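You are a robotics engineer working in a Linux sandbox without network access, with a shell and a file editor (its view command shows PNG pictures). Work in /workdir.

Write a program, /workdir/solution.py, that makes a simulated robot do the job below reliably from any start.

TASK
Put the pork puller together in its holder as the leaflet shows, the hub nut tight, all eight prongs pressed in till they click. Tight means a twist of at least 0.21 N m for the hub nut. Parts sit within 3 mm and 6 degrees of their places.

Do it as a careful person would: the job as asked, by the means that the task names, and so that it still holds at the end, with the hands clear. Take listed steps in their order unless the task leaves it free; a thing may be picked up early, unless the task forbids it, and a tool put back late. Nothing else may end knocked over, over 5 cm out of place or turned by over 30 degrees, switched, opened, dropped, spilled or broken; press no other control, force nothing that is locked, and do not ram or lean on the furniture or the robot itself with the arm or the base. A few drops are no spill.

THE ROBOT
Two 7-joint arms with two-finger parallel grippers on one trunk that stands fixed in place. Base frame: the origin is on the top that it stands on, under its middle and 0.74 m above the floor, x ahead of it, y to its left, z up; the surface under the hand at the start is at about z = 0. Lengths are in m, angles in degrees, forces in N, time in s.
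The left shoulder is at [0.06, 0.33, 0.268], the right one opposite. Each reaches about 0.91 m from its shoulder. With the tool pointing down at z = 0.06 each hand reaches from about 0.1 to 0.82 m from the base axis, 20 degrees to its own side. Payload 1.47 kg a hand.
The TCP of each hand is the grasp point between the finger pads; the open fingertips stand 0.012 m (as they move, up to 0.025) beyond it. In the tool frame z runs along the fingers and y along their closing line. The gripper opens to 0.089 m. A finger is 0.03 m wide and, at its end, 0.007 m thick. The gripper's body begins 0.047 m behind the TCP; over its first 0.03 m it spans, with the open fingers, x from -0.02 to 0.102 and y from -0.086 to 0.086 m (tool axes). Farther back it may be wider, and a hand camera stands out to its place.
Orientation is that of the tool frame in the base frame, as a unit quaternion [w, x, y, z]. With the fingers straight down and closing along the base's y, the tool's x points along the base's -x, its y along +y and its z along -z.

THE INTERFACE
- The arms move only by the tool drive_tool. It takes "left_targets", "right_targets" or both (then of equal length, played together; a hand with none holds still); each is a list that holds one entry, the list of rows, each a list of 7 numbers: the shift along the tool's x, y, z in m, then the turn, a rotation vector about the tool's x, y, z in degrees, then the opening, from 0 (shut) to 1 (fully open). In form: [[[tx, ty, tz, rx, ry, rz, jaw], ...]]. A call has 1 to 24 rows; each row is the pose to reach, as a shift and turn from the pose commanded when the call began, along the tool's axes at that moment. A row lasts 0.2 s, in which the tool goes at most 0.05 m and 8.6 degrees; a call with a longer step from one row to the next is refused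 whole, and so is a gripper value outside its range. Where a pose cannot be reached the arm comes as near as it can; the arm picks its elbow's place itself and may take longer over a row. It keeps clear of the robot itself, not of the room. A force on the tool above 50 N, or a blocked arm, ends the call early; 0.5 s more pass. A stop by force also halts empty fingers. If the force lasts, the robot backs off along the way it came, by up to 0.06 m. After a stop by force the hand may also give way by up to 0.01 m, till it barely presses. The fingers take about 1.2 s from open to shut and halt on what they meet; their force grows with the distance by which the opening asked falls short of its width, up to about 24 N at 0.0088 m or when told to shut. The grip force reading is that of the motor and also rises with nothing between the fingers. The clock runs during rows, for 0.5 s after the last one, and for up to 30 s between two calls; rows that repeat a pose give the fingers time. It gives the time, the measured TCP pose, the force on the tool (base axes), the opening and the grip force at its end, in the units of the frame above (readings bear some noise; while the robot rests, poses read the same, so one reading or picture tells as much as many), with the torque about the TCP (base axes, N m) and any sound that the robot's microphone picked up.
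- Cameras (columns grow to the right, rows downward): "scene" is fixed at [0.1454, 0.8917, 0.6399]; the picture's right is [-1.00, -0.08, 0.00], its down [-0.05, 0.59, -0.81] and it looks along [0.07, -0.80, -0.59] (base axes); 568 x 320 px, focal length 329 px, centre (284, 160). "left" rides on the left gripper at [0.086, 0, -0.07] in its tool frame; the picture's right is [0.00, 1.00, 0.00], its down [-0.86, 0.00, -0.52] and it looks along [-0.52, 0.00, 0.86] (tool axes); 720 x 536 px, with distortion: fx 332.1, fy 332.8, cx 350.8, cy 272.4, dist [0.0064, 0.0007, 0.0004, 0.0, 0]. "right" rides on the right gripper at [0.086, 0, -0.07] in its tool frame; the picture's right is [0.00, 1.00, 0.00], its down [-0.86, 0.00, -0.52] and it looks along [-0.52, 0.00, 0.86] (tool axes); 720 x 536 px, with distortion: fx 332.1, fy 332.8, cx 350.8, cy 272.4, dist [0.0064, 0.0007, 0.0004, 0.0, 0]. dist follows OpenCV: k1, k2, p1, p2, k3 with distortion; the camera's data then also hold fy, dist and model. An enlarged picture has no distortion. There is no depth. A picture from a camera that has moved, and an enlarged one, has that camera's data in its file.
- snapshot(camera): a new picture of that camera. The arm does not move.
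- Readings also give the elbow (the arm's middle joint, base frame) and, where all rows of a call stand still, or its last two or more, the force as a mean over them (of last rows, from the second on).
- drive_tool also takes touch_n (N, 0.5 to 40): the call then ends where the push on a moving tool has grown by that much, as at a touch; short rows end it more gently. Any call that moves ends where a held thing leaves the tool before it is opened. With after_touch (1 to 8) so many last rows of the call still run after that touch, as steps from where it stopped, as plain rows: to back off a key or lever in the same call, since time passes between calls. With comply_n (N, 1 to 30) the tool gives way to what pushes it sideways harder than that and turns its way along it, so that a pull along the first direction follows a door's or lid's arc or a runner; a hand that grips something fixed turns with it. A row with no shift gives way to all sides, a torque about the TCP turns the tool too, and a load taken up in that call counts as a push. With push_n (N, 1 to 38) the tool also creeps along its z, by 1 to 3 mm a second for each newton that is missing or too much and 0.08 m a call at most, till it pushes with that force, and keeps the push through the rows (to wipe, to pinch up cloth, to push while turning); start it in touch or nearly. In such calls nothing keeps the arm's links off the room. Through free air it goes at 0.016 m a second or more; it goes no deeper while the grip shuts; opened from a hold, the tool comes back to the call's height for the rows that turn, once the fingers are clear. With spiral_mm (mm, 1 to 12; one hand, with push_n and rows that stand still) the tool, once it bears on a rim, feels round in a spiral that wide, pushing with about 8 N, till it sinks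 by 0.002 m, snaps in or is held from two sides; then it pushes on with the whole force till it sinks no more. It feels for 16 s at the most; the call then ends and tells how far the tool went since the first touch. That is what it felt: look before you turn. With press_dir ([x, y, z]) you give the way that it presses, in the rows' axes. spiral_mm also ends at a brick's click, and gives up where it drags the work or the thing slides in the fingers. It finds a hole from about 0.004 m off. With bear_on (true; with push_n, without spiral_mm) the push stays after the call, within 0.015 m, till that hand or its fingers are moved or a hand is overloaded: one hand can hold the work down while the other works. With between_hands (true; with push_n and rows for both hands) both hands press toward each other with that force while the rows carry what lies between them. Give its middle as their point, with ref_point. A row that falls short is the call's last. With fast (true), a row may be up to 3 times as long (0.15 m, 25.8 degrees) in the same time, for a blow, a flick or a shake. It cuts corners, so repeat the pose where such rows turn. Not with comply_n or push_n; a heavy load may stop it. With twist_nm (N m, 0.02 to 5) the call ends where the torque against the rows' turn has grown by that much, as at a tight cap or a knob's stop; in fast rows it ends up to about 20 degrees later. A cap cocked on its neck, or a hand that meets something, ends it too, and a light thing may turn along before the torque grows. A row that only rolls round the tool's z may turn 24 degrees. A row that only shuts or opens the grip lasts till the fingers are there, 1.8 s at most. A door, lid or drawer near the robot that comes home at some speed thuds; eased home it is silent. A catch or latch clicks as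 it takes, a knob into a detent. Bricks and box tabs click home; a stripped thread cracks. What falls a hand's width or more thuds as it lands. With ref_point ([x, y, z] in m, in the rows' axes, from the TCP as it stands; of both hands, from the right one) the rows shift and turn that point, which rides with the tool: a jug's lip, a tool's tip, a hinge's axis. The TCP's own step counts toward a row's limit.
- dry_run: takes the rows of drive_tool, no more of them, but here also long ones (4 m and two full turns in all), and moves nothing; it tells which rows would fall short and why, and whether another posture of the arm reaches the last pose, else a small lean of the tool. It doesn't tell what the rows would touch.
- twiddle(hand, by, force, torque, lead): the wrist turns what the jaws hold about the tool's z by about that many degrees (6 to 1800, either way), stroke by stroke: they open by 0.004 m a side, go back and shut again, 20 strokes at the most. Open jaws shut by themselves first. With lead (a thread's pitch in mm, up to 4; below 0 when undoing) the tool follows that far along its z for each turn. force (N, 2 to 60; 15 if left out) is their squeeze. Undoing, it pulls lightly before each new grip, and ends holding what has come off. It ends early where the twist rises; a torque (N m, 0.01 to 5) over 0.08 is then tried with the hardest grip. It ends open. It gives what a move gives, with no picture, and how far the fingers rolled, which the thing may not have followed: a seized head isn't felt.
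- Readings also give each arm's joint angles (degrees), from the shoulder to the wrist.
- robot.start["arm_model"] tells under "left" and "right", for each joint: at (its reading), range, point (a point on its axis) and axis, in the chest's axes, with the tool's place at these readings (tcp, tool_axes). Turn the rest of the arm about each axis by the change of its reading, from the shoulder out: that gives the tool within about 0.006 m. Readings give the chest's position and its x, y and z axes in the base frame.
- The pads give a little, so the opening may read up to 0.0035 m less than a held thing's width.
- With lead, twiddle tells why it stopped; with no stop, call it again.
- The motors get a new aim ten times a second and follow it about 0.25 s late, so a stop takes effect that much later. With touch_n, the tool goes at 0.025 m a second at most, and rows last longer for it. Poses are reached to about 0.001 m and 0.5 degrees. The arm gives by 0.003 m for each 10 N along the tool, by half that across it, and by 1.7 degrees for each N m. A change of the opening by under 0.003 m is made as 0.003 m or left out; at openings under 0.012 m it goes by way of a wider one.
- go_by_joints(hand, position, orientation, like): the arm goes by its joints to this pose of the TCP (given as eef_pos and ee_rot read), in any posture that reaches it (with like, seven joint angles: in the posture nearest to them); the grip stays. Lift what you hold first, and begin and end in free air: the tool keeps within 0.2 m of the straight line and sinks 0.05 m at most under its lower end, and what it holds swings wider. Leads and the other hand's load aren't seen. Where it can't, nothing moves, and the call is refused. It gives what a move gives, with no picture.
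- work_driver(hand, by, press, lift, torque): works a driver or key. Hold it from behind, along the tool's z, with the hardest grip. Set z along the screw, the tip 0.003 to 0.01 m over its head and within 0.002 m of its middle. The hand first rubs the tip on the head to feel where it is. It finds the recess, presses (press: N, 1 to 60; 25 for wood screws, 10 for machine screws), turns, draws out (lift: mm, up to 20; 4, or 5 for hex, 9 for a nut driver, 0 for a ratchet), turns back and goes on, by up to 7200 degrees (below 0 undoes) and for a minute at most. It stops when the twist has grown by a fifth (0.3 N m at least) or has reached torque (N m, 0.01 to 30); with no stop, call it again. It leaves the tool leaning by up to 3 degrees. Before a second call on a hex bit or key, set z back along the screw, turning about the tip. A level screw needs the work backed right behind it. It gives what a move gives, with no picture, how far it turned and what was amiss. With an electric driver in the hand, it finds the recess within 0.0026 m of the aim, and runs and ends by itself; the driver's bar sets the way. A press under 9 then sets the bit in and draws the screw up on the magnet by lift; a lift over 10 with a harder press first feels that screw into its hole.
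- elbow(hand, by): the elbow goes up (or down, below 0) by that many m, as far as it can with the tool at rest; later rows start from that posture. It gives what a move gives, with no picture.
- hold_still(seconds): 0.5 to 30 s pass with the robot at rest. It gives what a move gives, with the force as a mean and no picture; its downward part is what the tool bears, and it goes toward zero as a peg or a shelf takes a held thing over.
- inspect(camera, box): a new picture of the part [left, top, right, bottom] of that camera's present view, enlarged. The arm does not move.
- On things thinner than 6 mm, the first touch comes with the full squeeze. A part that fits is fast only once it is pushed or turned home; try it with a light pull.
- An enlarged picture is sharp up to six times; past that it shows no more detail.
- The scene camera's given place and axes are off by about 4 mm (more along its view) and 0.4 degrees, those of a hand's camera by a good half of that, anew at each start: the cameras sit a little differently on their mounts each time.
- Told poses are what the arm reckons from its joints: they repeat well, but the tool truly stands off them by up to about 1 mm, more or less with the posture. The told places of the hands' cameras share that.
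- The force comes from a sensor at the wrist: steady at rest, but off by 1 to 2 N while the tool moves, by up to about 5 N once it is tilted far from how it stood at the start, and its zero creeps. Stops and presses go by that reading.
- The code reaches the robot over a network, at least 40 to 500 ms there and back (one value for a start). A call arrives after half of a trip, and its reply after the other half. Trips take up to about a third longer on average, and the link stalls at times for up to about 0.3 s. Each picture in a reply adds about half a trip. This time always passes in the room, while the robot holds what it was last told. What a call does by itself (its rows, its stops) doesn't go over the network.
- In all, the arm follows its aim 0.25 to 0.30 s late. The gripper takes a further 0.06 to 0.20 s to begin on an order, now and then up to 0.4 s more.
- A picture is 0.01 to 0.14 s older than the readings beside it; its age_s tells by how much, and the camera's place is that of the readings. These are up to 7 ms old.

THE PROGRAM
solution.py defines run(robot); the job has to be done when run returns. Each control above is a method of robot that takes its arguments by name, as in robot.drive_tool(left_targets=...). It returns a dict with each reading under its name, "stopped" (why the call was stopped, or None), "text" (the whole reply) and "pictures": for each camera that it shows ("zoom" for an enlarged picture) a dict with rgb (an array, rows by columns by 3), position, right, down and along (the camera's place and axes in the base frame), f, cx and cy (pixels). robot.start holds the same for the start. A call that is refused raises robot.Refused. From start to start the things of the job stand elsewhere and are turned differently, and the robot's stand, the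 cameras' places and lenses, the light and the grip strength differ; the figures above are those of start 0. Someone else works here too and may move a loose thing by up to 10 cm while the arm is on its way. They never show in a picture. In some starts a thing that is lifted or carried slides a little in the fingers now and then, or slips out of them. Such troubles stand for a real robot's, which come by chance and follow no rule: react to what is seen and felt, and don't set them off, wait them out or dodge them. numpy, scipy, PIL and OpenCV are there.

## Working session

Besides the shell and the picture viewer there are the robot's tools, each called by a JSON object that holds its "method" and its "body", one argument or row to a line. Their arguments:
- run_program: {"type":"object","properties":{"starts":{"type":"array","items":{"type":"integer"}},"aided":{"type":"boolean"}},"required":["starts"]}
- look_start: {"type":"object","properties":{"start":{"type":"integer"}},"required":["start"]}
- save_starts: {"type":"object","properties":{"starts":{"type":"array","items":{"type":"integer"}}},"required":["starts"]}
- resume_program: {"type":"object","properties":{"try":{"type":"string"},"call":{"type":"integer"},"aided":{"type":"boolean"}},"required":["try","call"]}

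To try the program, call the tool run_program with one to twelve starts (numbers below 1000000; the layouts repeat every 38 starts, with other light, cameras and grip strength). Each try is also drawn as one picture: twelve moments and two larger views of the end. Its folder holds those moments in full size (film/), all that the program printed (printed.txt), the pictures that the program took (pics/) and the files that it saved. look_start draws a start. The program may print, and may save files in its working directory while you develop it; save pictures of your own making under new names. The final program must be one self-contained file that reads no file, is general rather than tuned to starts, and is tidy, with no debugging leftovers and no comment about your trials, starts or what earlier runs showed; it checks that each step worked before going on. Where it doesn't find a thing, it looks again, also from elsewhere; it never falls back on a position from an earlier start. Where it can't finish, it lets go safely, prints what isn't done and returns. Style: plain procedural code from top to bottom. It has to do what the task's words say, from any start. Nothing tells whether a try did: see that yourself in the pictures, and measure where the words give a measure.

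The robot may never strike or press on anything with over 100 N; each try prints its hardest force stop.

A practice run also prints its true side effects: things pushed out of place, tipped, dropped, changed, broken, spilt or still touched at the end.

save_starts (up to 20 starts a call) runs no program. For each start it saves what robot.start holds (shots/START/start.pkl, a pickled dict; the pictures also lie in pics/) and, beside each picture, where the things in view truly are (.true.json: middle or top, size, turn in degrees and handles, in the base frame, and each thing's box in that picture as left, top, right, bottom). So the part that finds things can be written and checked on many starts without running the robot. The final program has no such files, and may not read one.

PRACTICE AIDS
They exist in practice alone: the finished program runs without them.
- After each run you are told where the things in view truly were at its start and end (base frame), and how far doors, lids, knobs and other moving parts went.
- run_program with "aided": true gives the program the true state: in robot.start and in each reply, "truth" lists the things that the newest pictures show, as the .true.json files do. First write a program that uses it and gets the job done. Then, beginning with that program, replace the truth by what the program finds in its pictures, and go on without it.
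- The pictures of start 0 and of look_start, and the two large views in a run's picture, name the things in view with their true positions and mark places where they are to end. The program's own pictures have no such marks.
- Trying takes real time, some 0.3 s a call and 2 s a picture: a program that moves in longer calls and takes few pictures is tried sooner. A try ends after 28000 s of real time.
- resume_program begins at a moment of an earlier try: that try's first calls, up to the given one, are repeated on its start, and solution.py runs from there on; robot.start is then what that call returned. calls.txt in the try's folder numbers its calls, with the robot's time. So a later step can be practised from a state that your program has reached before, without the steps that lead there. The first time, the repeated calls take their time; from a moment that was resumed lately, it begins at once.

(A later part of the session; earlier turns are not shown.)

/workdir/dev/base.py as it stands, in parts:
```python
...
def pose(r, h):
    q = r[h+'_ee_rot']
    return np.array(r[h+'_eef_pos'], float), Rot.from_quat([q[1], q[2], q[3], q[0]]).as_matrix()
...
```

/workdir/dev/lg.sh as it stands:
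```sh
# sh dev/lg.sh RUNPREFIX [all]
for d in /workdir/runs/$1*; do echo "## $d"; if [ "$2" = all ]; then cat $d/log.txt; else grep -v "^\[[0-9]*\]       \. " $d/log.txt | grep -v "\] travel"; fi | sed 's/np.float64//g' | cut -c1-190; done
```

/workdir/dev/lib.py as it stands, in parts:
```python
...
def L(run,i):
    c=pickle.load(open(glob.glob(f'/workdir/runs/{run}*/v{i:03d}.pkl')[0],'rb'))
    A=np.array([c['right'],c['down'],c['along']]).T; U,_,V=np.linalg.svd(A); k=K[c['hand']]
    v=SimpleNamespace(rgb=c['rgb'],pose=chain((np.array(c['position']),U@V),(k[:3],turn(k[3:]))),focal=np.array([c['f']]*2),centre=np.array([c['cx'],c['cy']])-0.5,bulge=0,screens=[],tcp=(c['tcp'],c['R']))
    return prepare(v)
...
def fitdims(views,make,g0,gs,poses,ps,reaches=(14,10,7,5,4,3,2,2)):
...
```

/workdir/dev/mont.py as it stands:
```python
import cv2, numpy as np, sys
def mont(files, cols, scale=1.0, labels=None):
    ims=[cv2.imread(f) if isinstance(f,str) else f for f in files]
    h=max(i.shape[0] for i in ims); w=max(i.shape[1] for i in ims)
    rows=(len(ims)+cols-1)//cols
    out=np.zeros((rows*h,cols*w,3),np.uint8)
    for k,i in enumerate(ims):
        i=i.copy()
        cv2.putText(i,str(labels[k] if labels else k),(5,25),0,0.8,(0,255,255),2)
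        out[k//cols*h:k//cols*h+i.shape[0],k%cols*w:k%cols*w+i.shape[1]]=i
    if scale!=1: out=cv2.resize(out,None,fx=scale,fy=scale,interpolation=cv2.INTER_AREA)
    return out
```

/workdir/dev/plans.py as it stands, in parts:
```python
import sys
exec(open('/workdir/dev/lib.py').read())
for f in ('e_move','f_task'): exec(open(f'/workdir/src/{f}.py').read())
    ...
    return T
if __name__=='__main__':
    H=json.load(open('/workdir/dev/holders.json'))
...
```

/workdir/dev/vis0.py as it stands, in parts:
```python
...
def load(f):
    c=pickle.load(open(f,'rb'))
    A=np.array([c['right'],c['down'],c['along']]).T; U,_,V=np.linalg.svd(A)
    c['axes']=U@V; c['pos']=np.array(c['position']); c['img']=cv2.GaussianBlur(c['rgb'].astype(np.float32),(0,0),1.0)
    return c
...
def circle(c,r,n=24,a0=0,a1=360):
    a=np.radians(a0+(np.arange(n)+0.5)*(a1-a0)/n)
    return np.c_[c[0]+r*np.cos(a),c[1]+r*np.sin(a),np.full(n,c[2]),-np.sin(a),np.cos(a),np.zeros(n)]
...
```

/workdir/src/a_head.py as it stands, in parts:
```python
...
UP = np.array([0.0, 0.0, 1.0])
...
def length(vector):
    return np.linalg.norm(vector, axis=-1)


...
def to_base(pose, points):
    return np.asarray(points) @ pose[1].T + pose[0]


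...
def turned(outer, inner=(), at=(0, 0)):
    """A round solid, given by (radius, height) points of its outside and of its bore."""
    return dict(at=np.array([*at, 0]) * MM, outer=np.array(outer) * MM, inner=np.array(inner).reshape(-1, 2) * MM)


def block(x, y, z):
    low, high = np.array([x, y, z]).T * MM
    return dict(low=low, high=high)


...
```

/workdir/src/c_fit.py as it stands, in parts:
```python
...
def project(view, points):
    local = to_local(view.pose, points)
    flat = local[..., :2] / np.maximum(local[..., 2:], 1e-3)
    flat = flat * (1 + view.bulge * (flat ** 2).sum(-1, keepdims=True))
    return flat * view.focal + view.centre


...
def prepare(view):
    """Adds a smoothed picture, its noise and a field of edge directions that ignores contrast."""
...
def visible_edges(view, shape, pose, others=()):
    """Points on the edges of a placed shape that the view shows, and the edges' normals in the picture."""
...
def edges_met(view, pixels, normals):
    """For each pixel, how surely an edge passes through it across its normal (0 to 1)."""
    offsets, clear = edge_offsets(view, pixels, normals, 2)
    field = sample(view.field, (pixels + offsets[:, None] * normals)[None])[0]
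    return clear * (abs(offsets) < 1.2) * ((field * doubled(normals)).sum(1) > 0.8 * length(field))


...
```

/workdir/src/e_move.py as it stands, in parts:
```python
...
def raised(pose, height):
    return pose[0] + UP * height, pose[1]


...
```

```bash
cd /workdir; sh dev/lg.sh 016_start1 all | sed -n '/=== nut/,$p' | head -90
```

```text
[260] === nut state05 call 125
[260] plan nut ((7.502248203842531), 'left', 0, 15, 315)
[263] travel left to [0.44 0.42 0.07] top 0.235 slack 16.4
[268]       . l n17 (442.1 418.7 74.2 y14.7 t179.7) err [ 1.16  0.19 -0.4 ] [-0.04  0.34 -0.3 ] F[ 0.  -0.3 -0.1] o56.3 J[-20   1   7 144   0  34   2] 
[268]    fit#29 v31 nut (441.3 418.5 -0.5 y0.0 t0.0) moved [ 0.33  0.06 -0.45] q0.64
[270]       . l n1 (442.1 418.3 74.5 y14.6 t179.8) err [ 0.84 -0.27  0.35] [-0.03  0.23 -0.41] F[ 0.  -0.3 -0.1] o56.3 J[-19   1   7 144   0  34   2] 
[271]       . l n1 (441.6 417.4 74.7 y15.1 t179.6) err [ 0.34 -1.17  0.55] [ 0.37 -0.18  0.06] F[ 0.2 -0.3 -0.1] o56.3 J[-19   1   7 144   0  34   3] 
[272]       . l n1 (440.8 418.2 73.5 y15.2 t179.8) err [-0.46 -0.37 -0.65] [-0.03  0.23  0.17] F[ 0.1 -0.4  0. ] o56.3 J[-20   1   7 144   0  34   2] 
[274]       . l n1 (441.6 419.1 74.2 y15.2 t179.8) err [0.34 0.53 0.05] [-0.03  0.23  0.17] F[ 0.2 -0.4  0. ] o56.3 J[-20   1   7 144   0  34   2] 
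[276]       . l n2 (441.3 418.4 28.7 y15.1 t179.5) err [ 0.04 -0.17  0.55] [-0.05 -0.47  0.06] F[ 0.1 -0.3  0. ] o56.3 J[-19   8   6 145  -1  25   3] 
[276]    fit#30 v32 nut (441.1 418.5 -0.6 y0.0 t0.0) moved [-0.21  0.   -0.1 ] q0.59
[279]    truth gripped nut: mine-true [ 0.15 -0.74 -0.56] yaw 0.0/54.0 tilt 0.0/0
[280]       . l n1 (440.1 418.1 58.6 y15.1 t179.5) err [-1.18 -0.38  0.18] [-0.03 -0.23  0.03] F[ 0.1 -0.4 -1. ] o27.5 J[-19   3   6 145   0  30   2] 
[280] travel left to [0.27 0.15 0.23] top 0.231 slack 1.6
[284]       . l n14 (270.0 151.1 230.8 y-45.2 t179.7) err [ 0.11  1.08 -0.36] [ 0.24  0.02 -0.16] F[ 0.4 -0.2 -0.8] o27.5 J[ 12 -43  23 150  16  71 -20] 
[284]    fit#31 v33 nut (270.0 149.9 201.6 y-60.2 t0.2) moved [ 0.16 -1.29 -0.03] q0.73
[284]    slide [1.01 0.8  0.04] [0.02 0.06 0.  ] q0.73
[284]    fit#32 v33 shaft (269.2 150.3 16.0 y-90.1 t0.0) moved [-0.51  0.38  0.07] q0.37
[284]    truth above nut: mine-true [-0.97 -0.13 -1.39] yaw -60.2/-5.0 tilt 0.2/0
[286]       . l n1 (269.0 151.8 205.8 y-45.0 t179.6) err [-0.22  0.13  0.62] [ 0.06 -0.1  -0.01] F[ 0.2 -0.3 -0.5] o27.5 J[ 13 -42  24 153  17  67 -20] 
[288]       . l n1 (270.0 151.2 191.8 y-45.0 t179.5) err [ 0.78 -0.47  2.12] [-0.04 -0.05 -0.01] F[ 0.4 -0.5  0.3] o27.5 J[ 13 -41  24 155  18  64 -20] STOP
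[288]    depth 9.4 of 9.5
[291]       . l n1 (269.5 151.6 218.0 y-45.0 t179.5) err [-0.5  0.4  0.2] [ 0.  0. -0.] F[ 0.3 -0.4  0. ] o42.0 J[ 13 -43  23 152  17  69 -20] 
[291]    fit#33 v34 nut (269.9 150.0 162.1 y-60.1 t0.1) moved [ 0.7  -0.4  -0.42] q0.74
[291]    truth placed nut: mine-true [-0.75  0.37 -0.5 ] yaw -60.1/-5.0 tilt 0.0/0
[291] travel left to [0.27 0.15 0.22] top 0.216 slack 2.0
[293]       . l n1 (269.1 150.3 216.8 y-40.7 t179.7) err [-0.12 -0.1   0.7 ] [-0.18  0.19 -0.1 ] F[ 0.1 -0.5  0.3] o42.0 J[ 12 -43  24 151  17  69 -16] 
[293]    fit#34 v35 nut (269.9 149.8 161.8 y-60.1 t0.1) moved [ 0.61 -0.57 -0.65] q0.76
[293]    truth placed nut: mine-true [-0.75  0.37 -0.5 ] yaw -60.1/-5.0 tilt 0.0/0
[295]       . l n1 (268.7 150.8 214.8 y-40.9 t179.8) err [-0.52  0.4  -0.65] [-0.07  0.15 -0.21] F[ 0.2 -0.3  0. ] o42.0 J[ 12 -43  24 152  17  69 -16] 
[296]       . l n1 (268.8 150.8 214.9 y-40.9 t179.7) err [-0.42  0.4  -0.55] [-0.18  0.19 -0.21] F[ 0.2 -0.5  0. ] o42.0 J[ 12 -43  24 152  17  69 -16] 
[298]       . l n1 (269.3 149.9 216.0 y-40.4 t179.7) err [ 0.08 -0.5   0.55] [ 0.18 -0.19  0.26] F[ 0.2 -0.5  0. ] o42.0 J[ 12 -43  24 151  17  69 -16] 
[300]       . l n1 (269.5 150.7 190.0 y-40.4 t179.7) err [ 0.28  0.3  -0.45] [ 0.18 -0.19  0.26] F[ 0.3 -0.4  0.1] o42.0 J[ 12 -41  26 155  18  64 -16] 
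[365]    twiddle : 1120.0 strokes: 7(269.1 151.1 187.3 y98.9 t179.5)
[367]       . l n1 (269.6 151.1 217.0 y98.9 t179.5) err [ 0.5  0.  -0.3] [-0.07 -0.09  0.  ] F[ 0.  -0.2 -0.1] o42.3 J[ 111  -71  -50  148  -47   92 -173] 
[367] travel left to [0.27 0.15 0.21] top 0.217 slack 2.0
[369]       . l n19 (268.9 150.9 217.0 y68.0 t179.5) err [-0.32  0.5   1.55] [  0.31   0.46 108.63] F[-0.1 -0.2 -0.1] o42.3 J[ 154 -115  -39  141  -63  140 -175] 
[370]    fit#35 v36 nut (269.6 149.8 158.8 y-60.1 t0.1) moved [ 0.37 -0.58 -3.04] q0.69
[370]    truth placed nut: mine-true [-0.75  0.37  1.85] yaw -60.1/-36.0 tilt 0.0/0
[372]       . l n7 (268.2 150.1 218.1 y67.6 t179.7) err [-1.02 -0.3   5.69] [  0.22   0.2  108.22] F[-0.1 -0.1  0.1] o42.3 J[ 155 -115  -39  141  -63  140 -175] 
[373]       . l n7 (268.2 150.2 218.0 y67.0 t179.8) err [-1.02 -0.2   5.59] [  0.09   0.25 107.64] F[-0.1 -0.1  0.2] o42.3 J[ 155 -115  -39  141  -63  140 -175] 
[374]       . l n7 (267.6 149.5 219.1 y66.5 t179.7) err [-1.62 -0.9   6.69] [  0.03  -0.3  107.13] F[ 0.  -0.2  0.2] o42.3 J[ 156 -115  -38  141  -63  141 -175] 
[376]       . l n14 (266.7 149.1 219.7 y66.5 t179.7) err [-2.52 -1.3   7.29] [  0.03  -0.3  107.13] F[-0.1 -0.2  0.1] o42.3 J[ 156 -115  -38  141  -63  140 -175] 
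[377]       . l n14 (266.3 150.0 219.4 y66.1 t179.7) err [-2.92 -0.4  31.99] [  0.16  -0.34 106.72] F[ 0.  -0.2  0.2] o42.3 J[ 156 -115  -38  141  -63  141 -175] 
[377] SETBACK the fingers met something on the way down to the nut
[378]       . l n2 (266.5 149.5 280.6 y66.1 t179.7) err [ 0.2 -0.5  1.2] [-0.1  -0.06 -0.  ] F[ 0.  -0.2  0. ] o42.3 J[ 158 -103  -34  132  -55  139 -174] 
[378] === nut state06 call 160
[378] plan nut ((2.5970313349911027), 'left', 0, 30, 315)
[382] travel left to [0.27 0.15 0.23] top 0.276 slack 16.4
[384]       . l n13 (264.4 151.0 273.0 y51.4 t179.5) err [-4.82  0.6  39.59] [ 0.45 -0.25 81.51] F[ 0.1 -0.2  0.3] o56.3 J[ 175 -113  -24  131  -55  153 -175] 
[385] travel left to [0.27 0.15 0.23] top 0.269 slack 16.4
[386]       . l n11 (263.9 151.2 272.6 y51.5 t179.4) err [-5.32  0.8  39.19] [ 0.57 -0.28 81.62] F[ 0.3 -0.3  0.1] o56.3 J[ 175 -113  -24  131  -55  153 -175] 
[388] SETBACK the left hand did not get where it was sent
[389]       . l n2 (263.6 151.4 333.4 y51.4 t179.4) err [-0.3  0.2  0.8] [-0.05  0.1  -0.1 ] F[-0.2 -0.4  0.1] o56.3 J[ 175 -101  -22  121  -50  151 -174] 
[389] === nut state07 call 166
[389] plan nut ((4.718685205752522), 'right', 0, 135, 60)
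[389] travel left to [0.3  0.67 0.37] top 0.370 slack 30.0
[392]       . l n24 (272.3 157.8 333.8 y51.4 t179.4) err [ -47.4  -494.68  -34.72] [ 0.52  0.24 -3.42] F[-0.1 -0.2  0. ] o56.3 J[ 174 -101  -21  120  -50  152 -176] 
[394] travel left to [0.3  0.67 0.37] top 0.370 slack 30.0
[395]       . l n24 (278.4 164.6 333.6 y51.9 t179.1) err [ -40.86 -488.36  -34.95] [ 0.82  0.4  -2.91] F[ 0.  -0.2  0.1] o56.3 J[ 175 -102  -20  120  -49  154 -175] 
[396] SETBACK the left hand did not get where it was sent
[398]       . l n2 (277.4 165.5 374.2 y51.9 t179.0) err [ -1.    0.9 -19.4] [ 0.1   0.05 -0.  ] F[-0.1 -0.2  0.1] o56.3 J[ 175  -94  -20  113  -47  153 -175] 
[398] === nut state08 call 171
[398] plan nut ((4.718685205752522), 'right', 0, 135, 60)
[398] travel left to [0.3  0.67 0.37] top 0.374 slack 30.0
[401]       . l n24 (283.9 171.9 373.9 y52.5 t179.1) err [ -16.98 -502.18    3.9 ] [ 0.81  0.42 -2.54] F[-0.1 -0.3  0.2] o56.3 J[ 175  -95  -18  112  -47  155 -175] 
[402] travel left to [0.3  0.67 0.37] top 0.374 slack 30.0
[403]       . l n24 (289.8 177.3 373.9 y52.5 t179.1) err [ -11.08 -496.78    3.9 ] [ 0.81  0.42 -2.54] F[-0.1 -0.2  0.2] o56.3 J[ 174  -95  -18  112  -47  156 -176] 
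[405] SETBACK the left hand did not get where it was sent
[406]       . l n2 (288.1 179.3 393.8 y53.0 t179.0) err [ -1.7   2.  -40.1] [ 0.16 -0.06  0.51] F[0. 0. 0.] o56.3 J[ 174  -92  -18  108  -46  156 -176] 
[406] end real 328s cpu 31s
```

```bash
cd /workdir; sh dev/lg.sh 016_start6 all | sed -n '/=== disc/,$p' | head -90
```

```text
[194] === disc state04 call 119
[194] plan disc ((5.194701918973051), 'left', 0, 315, 315)
[194] travel right to [ 0.3  -0.67  0.37] top 0.370 slack 15.7
[200]       . r n23 (300.4 -674.1 370.5 y-55.0 t179.8) err [-0.5  -0.06  0.5 ] [ 0.11  0.2  -0.03] F[0.1 0.5 0. ] o41.5 J[  7 -19 -51 104 -15  88  13] 
[205] travel left to [0.32 0.34 0.07] top 0.349 slack 5.4
[208]       . l n14 (313.9 339.8 74.2 y-24.2 t179.8) err [-1.12  0.38 -0.4 ] [ 0.22 -0.05 -0.07] F[0.7 0.1 0.1] o36.9 J[-15 -27  15 170  11  36 -34] 
[208]    fit#29 v29 disc (316.1 335.9 -0.0 y21.3 t0.0) moved [ 1.04 -3.54 -0.  ] q0.71
[210]       . l n1 (316.4 336.0 74.6 y-23.7 t179.8) err [0.34 0.12 0.  ] [ 0.09 -0.14  0.03] F[-0.1 -0.2 -0.1] o36.9 J[-14 -26  16 170  12  36 -33] 
[210]       . l n1 (316.2 336.2 74.5 y-23.7 t179.8) err [ 0.14  0.32 -0.1 ] [ 0.09 -0.14  0.03] F[ 0.2  0.  -0.1] o36.9 J[-14 -26  16 170  12  36 -33] 
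[213]       . l n1 (316.0 336.1 36.0 y-23.7 t179.7) err [-0.06  0.22  0.4 ] [-0.07  0.25  0.03] F[ 0.  -0.1 -0.1] o36.3 J[-15 -15  17 171  11  24 -32] 
[213]    fit#30 v30 disc (315.5 336.0 0.2 y21.3 t0.0) moved [-0.58  0.17  0.19] q0.69
[215]    truth gripped disc: mine-true [-0.45  1.18  0.03] yaw 21.3/-69.0 tilt 0.0/0
[216]       . l n1 (315.4 336.1 66.1 y-23.7 t179.8) err [-0.63  0.11  0.3 ] [-0.06  0.01  0.02] F[ 0.2  0.3 -2.2] o27.9 J[-14 -24  16 170  12  34 -33] 
[216] travel left to [ 0.27 -0.05  0.24] top 0.238 slack 0.6
[220]       . l n18 (270.3 -50.2 239.1 y-44.9 t179.7) err [-0.87 -0.16  1.08] [-0.35 -0.12  0.12] F[ 0.2  0.3 -2.8] o27.9 J[  0 -13  55 122  12  65   5] 
[222]    fit#31 v31 disc (271.7 -47.9 202.6 y-0.0 t0.3) moved [0.89 1.45 0.11] q0.66
[222]    slide [-0.48 -1.61 -0.12] [ 0.1   0.21 -0.02] q0.66
[222]    truth above disc: mine-true [-0.34  1.09  0.44] yaw -0.0/-90.0 tilt 0.3/0
[223]       . l n1 (270.3 -51.3 211.6 y-45.0 t179.4) err [-0.12  0.24 -0.3 ] [0.11 0.06 0.03] F[ 0.  -0.4 -2.5] o27.9 J[ 46  -5  14 125   1  60  14] 
[226]       . l n2 (270.3 -51.4 168.2 y-45.0 t179.3) err [-0.12  0.14  2.3 ] [0.26 0.12 0.03] F[ 0.2 -0.3 -2. ] o27.9 J[ 46  -1  14 129   1  53  15] STOP
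[226]    depth 39.7 of 40.0
[228]       . l n2 (270.2 -50.4 209.0 y-45.0 t179.4) err [-0.1  1.  -0.2] [-0.04 -0.11 -0.  ] F[ 0.2 -0.1 -0.4] o37.5 J[ 45  -5  14 125   1  60  14] 
[228]    fit#32 v32 disc (270.5 -49.5 132.4 y-0.0 t0.2) moved [-0.3   0.31  0.43] q0.68
[228]    truth placed disc: mine-true [-0.21  0.2  -0.15] yaw -0.1/-90.0 tilt 0.0/0
[228] === nut state05 call 139
[228] plan nut ((7.962930474768822), 'left', 0, 330, 300)
[232] travel left to [0.43 0.15 0.07] top 0.235 slack 16.4
[236]       . l n14 (435.4 153.2 74.0 y-30.1 t179.7) err [ 0.96 -0.62 -0.6 ] [-0.33  0.09 -0.13] F[-0.2 -0.1  0. ] o56.4 J[ 27   5  -2 139   1  35  -5] 
[236]    fit#33 v33 nut (430.5 152.2 -0.1 y0.0 t0.0) moved [-4.   -1.59 -0.06] q0.71
[237]       . l n1 (431.6 151.3 73.7 y-30.1 t179.6) err [ 1.16 -0.93 -0.84] [-0.36 -0.02 -0.13] F[-0.2 -0.1 -0.5] o56.4 J[ 28   4  -2 140   0  34  -5] 
[238]       . l n1 (431.0 152.0 74.9 y-30.1 t179.9) err [ 0.56 -0.23  0.36] [ 0.03  0.11 -0.13] F[ 0.2 -0.2 -0.2] o56.4 J[ 28   4  -2 140   0  35  -4] 
[239]       . l n1 (430.9 151.9 74.9 y-30.1 t179.7) err [ 0.46 -0.33  0.36] [ 0.17  0.19 -0.13] F[ 0.1 -0.1 -0.3] o56.4 J[ 28   4  -2 139   0  35  -4] 
[241]       . l n2 (430.0 151.9 27.8 y-30.1 t179.7) err [-0.44 -0.33 -0.74] [ 0.17  0.19 -0.13] F[ 0.  -0.2  0. ] o56.4 J[ 27  11  -2 141   0  27  -5] 
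[241]    fit#34 v34 nut (430.2 152.3 -0.3 y0.0 t0.0) moved [-0.26  0.12 -0.21] q0.58
[243]    truth gripped nut: mine-true [ 0.28  1.49 -0.27] yaw -0.0/-149.0 tilt 0.0/0
[244]       . l n1 (429.7 152.3 58.2 y-30.1 t179.7) err [-0.52  0.23  0.03] [ 0.08 -0.38 -0.06] F[ 0.  -0.2 -1. ] o27.9 J[ 28   6  -2 140   0  32  -4] 
[244] travel left to [ 0.27 -0.05  0.23] top 0.230 slack 1.4
[247]       . l n11 (270.8 -49.7 230.4 y-60.1 t179.6) err [-0.03  0.46  0.33] [-0.07 -0.03  0.1 ] F[ 0.1 -0.2 -1. ] o27.9 J[ 44  -7  16 124   1  62   0] 
[247]    fit#35 v35 nut (272.2 -51.5 204.9 y-30.0 t1.8) moved [ 1.4  -2.16  2.61] q0.26
[247]    slide [ 2.1  -0.09 -2.61] [0.19 1.72 0.  ] q0.26
[247]    fit#36 v35 shaft (269.7 -48.4 16.1 y-90.1 t0.0) moved [-0.98  1.37  0.19] q0.41
[247]    truth above nut: mine-true [ 0.   -2.3   1.94] yaw -30.0/-179.0 tilt 1.8/0
[248]       . l n1 (268.9 -48.0 201.8 y-60.1 t178.8) err [-0.   -0.7   0.28] [-0.39 -0.09  0.1 ] F[ 0.2 -0.1 -0.9] o27.9 J[ 43  -4  16 126   1  59   0] 
[249]       . l n1 (269.6 -47.3 201.4 y-60.1 t178.2) err [ 0.7  -0.   -0.12] [0.2  0.23 0.1 ] F[-0.1 -0.4 -0.9] o27.9 J[ 43  -4  16 125   1  60   0] 
[250]       . l n1 (269.6 -47.4 201.5 y-60.1 t178.3) err [ 0.7  -0.1  -0.02] [0.04 0.19 0.1 ] F[-0.2  0.1 -0.8] o27.9 J[ 43  -4  16 125   1  60   0] 
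[251]       . l n1 (268.8 -48.1 202.2 y-60.1 t178.8) err [-0.1  -0.8   0.68] [-0.16 -0.62  0.09] F[ 0.  -0.6 -0.6] o27.9 J[ 44  -4  16 126   1  59   0] 
[252]       . l n1 (268.5 -47.6 199.5 y-60.2 t178.9) err [-0.4  -0.3  13.48] [-0.3  -0.4   0.04] F[-0.1 -0.2 -0.2] o27.9 J[ 43  -4  16 126   1  59   0] STOP
[252]    depth -2.0 of 9.5
[253]       . l n1 (268.2 -46.9 226.9 y-60.2 t178.2) err [-0.7   0.4  -0.62] [ 0.28 -0.08  0.04] F[ 0.   0.  -0.8] o27.9 J[ 43  -6  16 123   1  64   0] 
[253]    fit#37 v36 nut (269.8 -49.0 202.1 y-30.0 t2.2) moved [ 0.64 -1.    0.75] q0.26
[253]    slide [ 0.61 -0.04 -0.69] [ 0.12  2.35 -0.  ] q0.26
[253]    fit#38 v36 shaft (269.6 -48.2 16.2 y-90.1 t0.0) moved [-0.09  0.21  0.04] q0.44
[253]    truth above nut: mine-true [ 0.56 -2.68  3.12] yaw -30.0/-179.0 tilt 2.2/2
[254]       . l n1 (268.8 -46.8 201.5 y-60.2 t176.2) err [0.12 0.17 0.65] [-0.13 -0.01  0.04] F[-0.1 -0.2 -1.2] o27.9 J[ 43  -2  16 123   1  62   0] 
[256]       . l n1 (269.0 -46.9 199.4 y-60.2 t175.9) err [ 0.32  0.07 14.05] [0.18 0.07 0.04] F[ 0.2 -0.3 -1.1] o27.9 J[ 43  -2  17 123   0  62   0] STOP
[256]    depth -2.5 of 9.5
[256]       . l n1 (268.5 -46.4 227.4 y-60.2 t175.9) err [-0.18  0.57  0.55] [0.18 0.07 0.04] F[-0.1 -0.2 -1.2] o27.9 J[ 43  -4  16 120   1  67   0] 
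[256]    fit#39 v37 nut (270.0 -48.0 203.0 y-30.0 t2.5) moved [ 0.5  -0.41  0.49] q0.27
[256]    slide [-0.01 -0.17 -0.36] [ 0.24  2.64 -0.  ] q0.27
[256]    fit#40 v37 shaft (269.8 -48.0 16.2 y-90.1 t0.0) moved [ 0.16  0.24 -0.01] q0.43
[256]    truth above nut: mine-true [ 0.73 -2.73  3.02] yaw -30.0/-179.0 tilt 2.5/1
[258]       . l n1 (269.2 -47.7 200.7 y-60.2 t173.7) err [ 0.25 -0.42  0.26] [-0.26 -0.07 -0.02] F[ 0.  -0.1 -0.9] o27.9 J[ 43   0  17 121   0  65   0] 
[258]       . l n1 (269.3 -47.4 199.9 y-60.2 t173.3) err [ 0.35 -0.12 -0.54] [ 0.01  0.17 -0.02] F[ 0.3 -0.3 -1.1] o27.9 J[ 43   0  17 120   0  66   0] 
[260]       . l n1 (269.3 -47.5 199.5 y-60.1 t173.4) err [ 0.35 -0.22 14.56] [-0.04  0.07  0.08] F[ 0.1 -0.3 -0.1] o27.9 J[ 43   0  17 121   0  65   0] STOP
[260]    depth -3.1 of 9.5
[260]       . l n1 (268.5 -46.8 225.8 y-60.2 t173.4) err [-0.45  0.48 -0.64] [-0.05  0.07 -0.02] F[ 0.  -0.1 -1.1] o27.9 J[ 43  -2  17 118   1  70   0] 
[260] SETBACK the nut does not go in
[260] end real 232s cpu 30s
```

```bash
cd /workdir; cat > dev/showfit.py <<'EOF'
exec(open('/workdir/dev/lib.py').read())
def loadview(d,i):
    c=pickle.load(open(f'{d}/view{i:03d}.pkl','rb')); return prepare(SimpleNamespace(rgb=cv2.imread(f'{d}/view{i:03d}.png')[...,::-1].copy(),**c))
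def loadfit(run,n):
    d=glob.glob(f'/workdir/runs/{run}*')[0]; f=pickle.load(open(f'{d}/fit{n:03d}.pkl','rb')); return loadview(d,f['view']),f
def draw(v,shape,pose,others=(),gain=1.3):
    im=np.clip(v.rgb[...,::-1].astype(float)*gain,0,255).astype(np.uint8).copy()
    P,n=visible_edges(v,shape,pose,others)
    if len(P):
        px=project(v,P); m=edges_met(v,px,n)
        for (a,b),cc in zip(px,m): cv2.circle(im,(int(a*16),int(b*16)),20,(0,255,0) if cc>0.4 else (255,0,255),-1,cv2.LINE_AA,4)
    return im
if __name__=='__main__':
    ims=[]
    for a in sys.argv[1:]:
        run,n=a.split(':'); v,f=loadfit(run,int(n.rstrip('r'))); shape,pose,spread,search,frame,others=f['args']
        ims.append(v.rgb[...,::-1].copy() if n.endswith('r') else draw(v,shape,f['result'][0],others))
        cv2.putText(ims[-1],f"{a} {f['name']} q{f['result'][1]:.2f}",(5,20),0,0.6,(255,255,255),2)
    h,w=ims[0].shape[:2]; ims=[cv2.resize(i,(w,h)) for i in ims]+[np.zeros_like(ims[0])]*(len(ims)%2)
    cv2.imwrite('/workdir/dev/m0.png',np.vstack([np.hstack(ims[k:k+2]) for k in range(0,len(ims),2)]))
EOF
python3 dev/showfit.py 016_start6:35r 016_start6:35 016_start6:36 016_start1:31
```

```text
(no output)
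```

View /workdir/dev/m0.png

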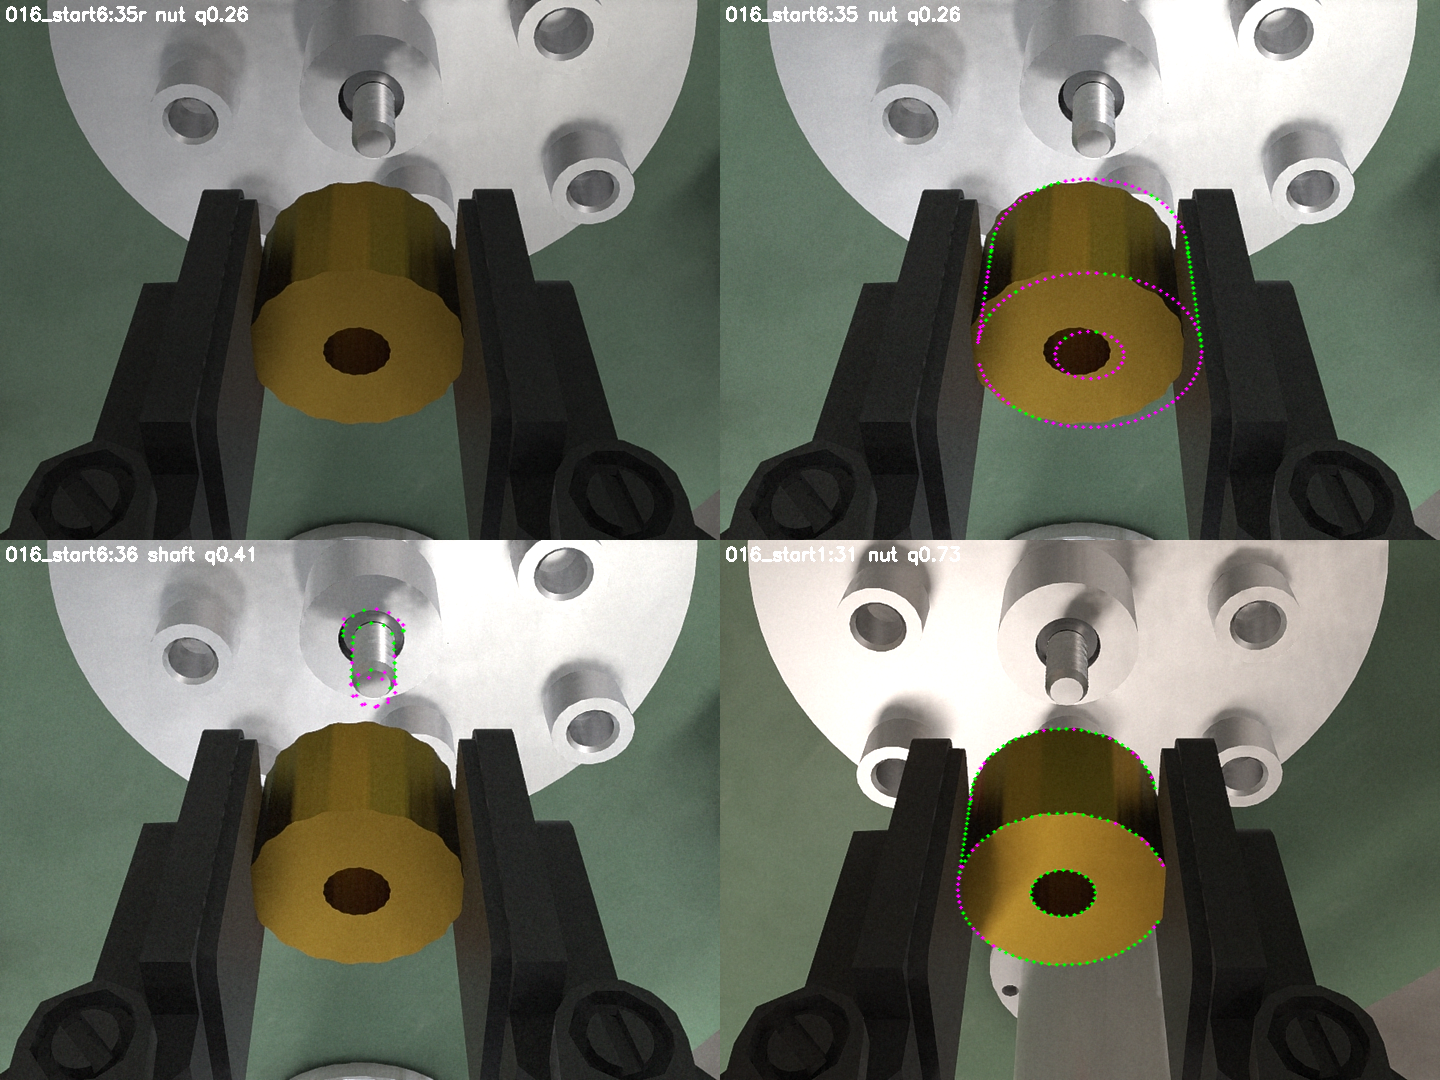

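```bash
cd /workdir; grep -h "calibrate\|slide" runs/016*/log.txt; grep " shaft (" runs/016*/log.txt runs/013*/log.txt | grep fit | cut -c1-130; cat > /tmp/c.py <<'EOF'
exec(open('/workdir/dev/showfit.py').read().split("if __name__")[0])
ims=[]
for a in sys.argv[1:]:
    run,n=a.split(':'); v,f=loadfit(run,int(n)); shape,pose,spread,search,frame,others=f['args']; p=f['result'][0]
    c=project(v,to_base(p,UP*0.146)); s=v.focal[0]/length(v.pose[0]-to_base(p,UP*0.146))*0.018
    M=np.array([[240/s,0,240-c[0]*240/s],[0,240/s,240-c[1]*240/s]])
    im=cv2.warpAffine(v.rgb[...,::-1],M,(480,480),flags=cv2.INTER_CUBIC).copy()
    P,n=visible_edges(v,shape,p,others); px=project(v,P)@M[:,:2].T+M[:,2]
    for x,y in px: cv2.circle(im,(int(x),int(y)),1,(0,0,255),-1)
    ims.append(im)
cv2.imwrite('/workdir/dev/m0.png',np.vstack([np.hstack(ims[k:k+3]) for k in range(0,len(ims),3)]))
EOF
python3 /tmp/c.py 013:23 013:33 016_start1:32 016_start6:36 016_start6:38 016_start6:$(grep "shaft (" runs/016_start6/log.txt | grep fit | sed -n 5p | sed -E 's/.*fit#([0-9]+).*/\1/')
```

```text
[67] calibrate right [-0.68 -0.33 -2.76] [-0.08 -0.06 -0.02] (270.0 149.3 0.0 y-0.1 t0.0) rms 0.63
[108] calibrate left [ 1.09 -0.52 -1.06] [-0.04  0.04 -0.  ] (270.9 148.1 0.0 y0.1 t0.0) rms 0.47
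[139]    slide [-0.51  0.16  1.52] [0.07 0.05 0.  ] q0.58
[173]    slide [0.4  0.03 0.37] [ 0.04  0.29 -0.  ] q0.89
[207]    slide [ 2.5  -0.14 -0.21] [-0.01 -0.    0.  ] q0.78
[250]    slide [ 1.73  0.02 -0.25] [-0.07  0.04  0.05] q0.71
[284]    slide [1.01 0.8  0.04] [0.02 0.06 0.  ] q0.73
[53] calibrate right [ 1.37 -0.91  2.25] [0.05 0.09 0.  ] (270.6 -49.8 0.0 y-0.1 t0.0) rms 0.62
[87] calibrate left [1.22 0.85 2.13] [-0.14  0.03 -0.02] (272.5 -49.5 0.0 y0.2 t0.0) rms 0.47
[123]    slide [0.82 0.5  4.93] [-0.08 -4.48  0.  ] q0.49
[129]    slide [0.69 0.35 1.84] [-0.13 -3.04  0.  ] q0.37
[134]    slide [-0.92  0.43 -4.28] [ 0.25  3.1  -0.  ] q0.60
[161]    slide [-0.58  0.84  0.04] [-0.13 -0.06 -0.  ] q0.88
[186]    slide [ 2.34 -0.41 -2.38] [-0.01  0.04 -0.  ] q0.23
[222]    slide [-0.48 -1.61 -0.12] [ 0.1   0.21 -0.02] q0.66
[247]    slide [ 2.1  -0.09 -2.61] [0.19 1.72 0.  ] q0.26
[253]    slide [ 0.61 -0.04 -0.69] [ 0.12  2.35 -0.  ] q0.26
[256]    slide [-0.01 -0.17 -0.36] [ 0.24  2.64 -0.  ] q0.27
runs/016_start1/log.txt:[118]    fit#10 v15 shaft (139.7 -3.5 14.0 y-78.1 t0.1) moved [ 0.03 -0.11 -0.03] q0.61
runs/016_start1/log.txt:[128]    fit#12 v16 shaft (140.4 -3.5 14.1 y-78.3 t0.2) moved [-0.04 -0.05  0.07] q0.58
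runs/016_start1/log.txt:[139]    fit#13 v17 shaft (269.5 150.1 80.7 y-90.2 t0.3) moved [-0.24  0.34 -1.52] q0.58
runs/016_start1/log.txt:[151]    fit#15 v18 shaft (270.1 149.4 15.5 y-90.1 t0.4) moved [ 0.17 -0.15 -0.53] q0.65
runs/016_start1/log.txt:[207]    fit#23 v25 shaft (269.7 150.0 16.0 y-90.1 t0.0) moved [-0.24  0.43 -0.03] q0.64
runs/016_start1/log.txt:[284]    fit#32 v33 shaft (269.2 150.3 16.0 y-90.1 t0.0) moved [-0.51  0.38  0.07] q0.37
runs/016_start6/log.txt:[106]    fit#10 v15 shaft (399.2 -168.8 14.0 y-104.7 t0.2) moved [0.   0.02 0.  ] q0.59
runs/016_start6/log.txt:[114]    fit#12 v16 shaft (399.2 -168.9 14.0 y-104.8 t0.2) moved [ 0.03 -0.03 -0.  ] q0.55
runs/016_start6/log.txt:[123]    fit#13 v17 shaft (266.1 -56.0 76.4 y-90.0 t4.6) moved [-5.   -5.89 -4.62] q0.49
runs/016_start6/log.txt:[129]    fit#15 v18 shaft (267.2 -53.7 80.2 y-90.0 t2.7) moved [-3.27 -4.1  -1.74] q0.37
runs/016_start6/log.txt:[134]    fit#17 v19 shaft (274.6 -47.2 85.7 y-90.1 t3.3) moved [3.33 3.39 4.44] q0.60
runs/016_start6/log.txt:[141]    fit#19 v20 shaft (271.0 -49.5 15.4 y-90.1 t0.3) moved [-0.1  -0.02 -0.56] q0.66
runs/016_start6/log.txt:[186]    fit#27 v27 shaft (270.7 -49.8 15.9 y-90.1 t0.0) moved [-0.37 -0.28 -0.06] q0.66
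runs/016_start6/log.txt:[247]    fit#36 v35 shaft (269.7 -48.4 16.1 y-90.1 t0.0) moved [-0.98  1.37  0.19] q0.41
runs/016_start6/log.txt:[253]    fit#38 v36 shaft (269.6 -48.2 16.2 y-90.1 t0.0) moved [-0.09  0.21  0.04] q0.44
runs/016_start6/log.txt:[256]    fit#40 v37 shaft (269.8 -48.0 16.2 y-90.1 t0.0) moved [ 0.16  0.24 -0.01] q0.43
runs/013_start1/log.txt:[105]    fit#10 v15 shaft (139.8 -3.6 14.0 y-78.2 t0.1) moved [-0.   -0.12 -0.02] q0.56
runs/013_start1/log.txt:[111]    fit#12 v16 shaft (140.1 -3.6 14.0 y-78.4 t0.0) moved [-0.02 -0.03 -0.04] q0.51
runs/013_start1/log.txt:[119]    fit#13 v17 shaft (270.4 149.8 79.8 y-89.7 t0.5) moved [-0.07  0.43 -1.71] q0.63
runs/013_start1/log.txt:[129]    fit#15 v18 shaft (269.9 149.5 14.3 y-90.1 t0.1) moved [-0.04 -0.04 -1.67] q0.65
runs/013_start1/log.txt:[187]    fit#23 v25 shaft (269.6 149.5 16.0 y-90.1 t0.0) moved [-0.28 -0.04 -0.05] q0.66
runs/013_start1/log.txt:[263]    fit#33 v34 shaft (269.6 149.9 16.0 y-90.1 t0.0) moved [-0.04  0.46  0.08] q0.38
```

View /workdir/dev/m0.png

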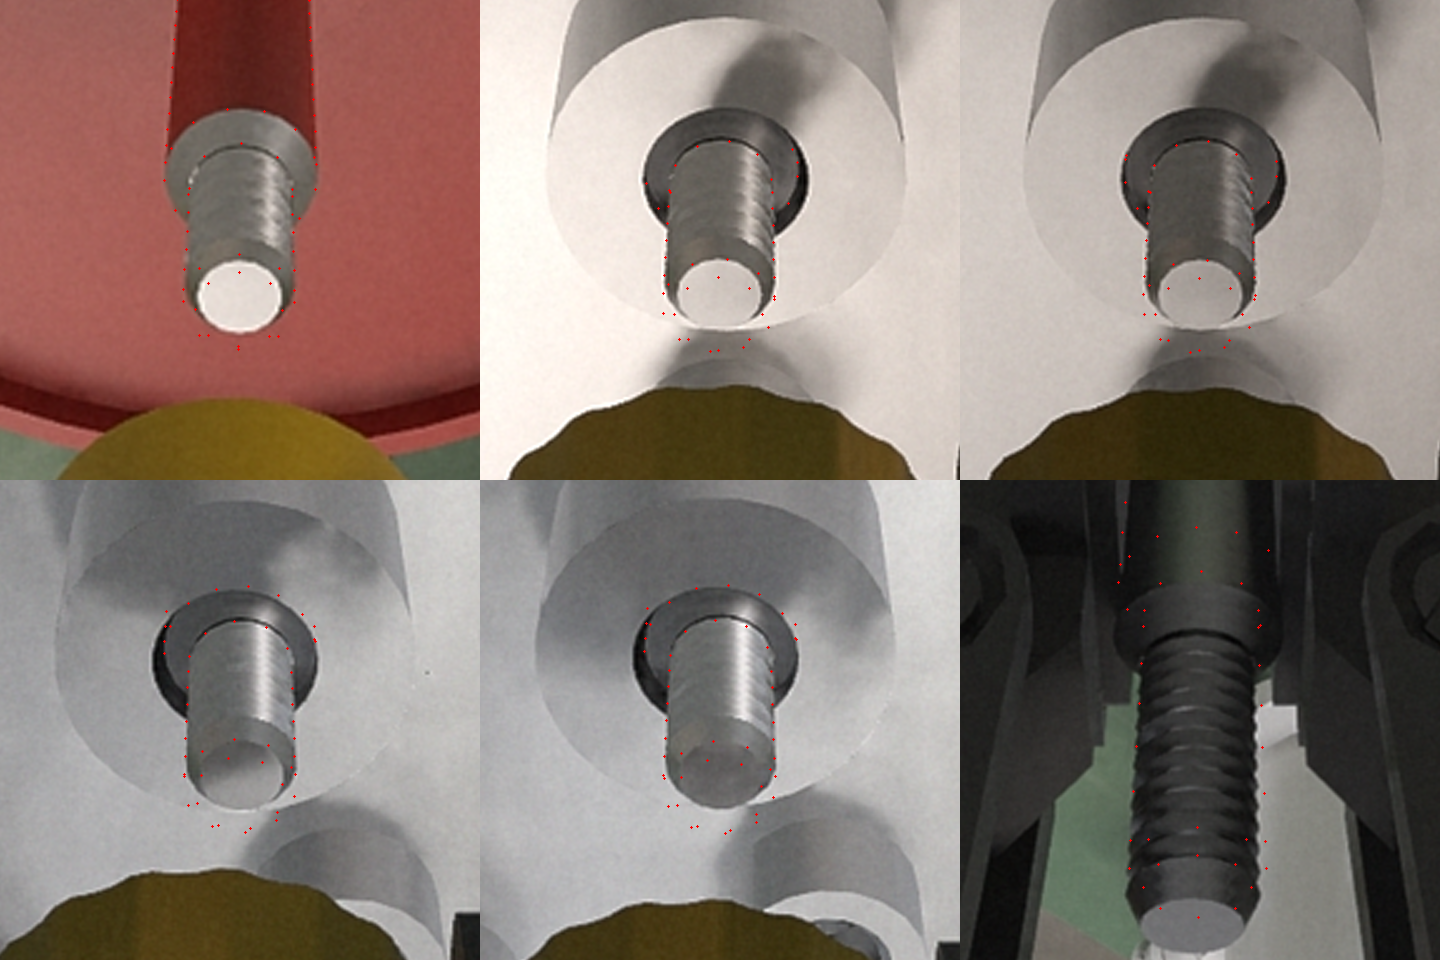

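```bash
cd /workdir; cat > /tmp/c2.py <<'EOF'
exec(open('/workdir/dev/showfit.py').read().split("if __name__")[0])
def mk(g): return [block((-6, 6), (-6, 6), (1.5, 44.5)), turned([(6,44.5),(6,50),(12,50),(12,58),(6,58),(6,g[0]),(g[1],g[2]),(g[3],g[2]+0.1),(g[3],g[4]),(g[5],156)])]
V=[];P=[]
for a in ['013:23','016_start1:23','016_start6:27','013:33','016_start1:32','016_start6:36','013:15','016_start1:15']:
    run,n=a.split(':'); v,f=loadfit(run,int(n)); v.screens=list(v.screens)+list(f['args'][5]); V.append([v]); p=f['result'][0]; P.append(raised(p,-0.002) if 0 else p)
g,out=fitdims(V,mk,[137.5,4.3,140,3.9,153,3],[1,0.3,1,0.1,1,0.2],P,[1,1,2,0.2,0.2,0],reaches=(8,6,5,4,3,2,2))
ims=[]
for (v,),p in zip(V,out):
    c=project(v,to_base(p,UP*0.146)); s=v.focal[0]/length(v.pose[0]-to_base(p,UP*0.146))*0.018
    M=np.array([[240/s,0,240-c[0]*240/s],[0,240/s,240-c[1]*240/s]])
    im=cv2.warpAffine(v.rgb[...,::-1],M,(480,480),flags=cv2.INTER_CUBIC).copy()
    Q,n=visible_edges(v,mk(g),p); px=project(v,Q)@M[:,:2].T+M[:,2]
    for x,y in px: cv2.circle(im,(int(x),int(y)),1,(0,0,255),-1)
    ims.append(im)
cv2.imwrite('/workdir/dev/m0.png',np.vstack([np.hstack(ims[k:k+4]) for k in range(0,len(ims),4)])[::1,::1])
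EOF
python3 /tmp/c2.py
```

```text
dims [137.75   4.02 140.54   3.95 154.06   2.99] q 0.8942181
  pose [269.7  149.35  14.67] -90.08 0.05
  pose [269.75 149.86  14.56] -90.08 0.06
  pose [270.75 -49.72  14.6 ] -90.08 0.04
  pose [269.99 149.51  14.83] -90.08 0.07
  pose [269.58 149.93  14.73] -90.08 0.07
  pose [269.95 -48.92  14.89] -90.08 0.09
  pose [269.91 149.38  14.59] -90.08 0.08
  pose [269.84 149.88  13.5 ] -90.08 0.27
```

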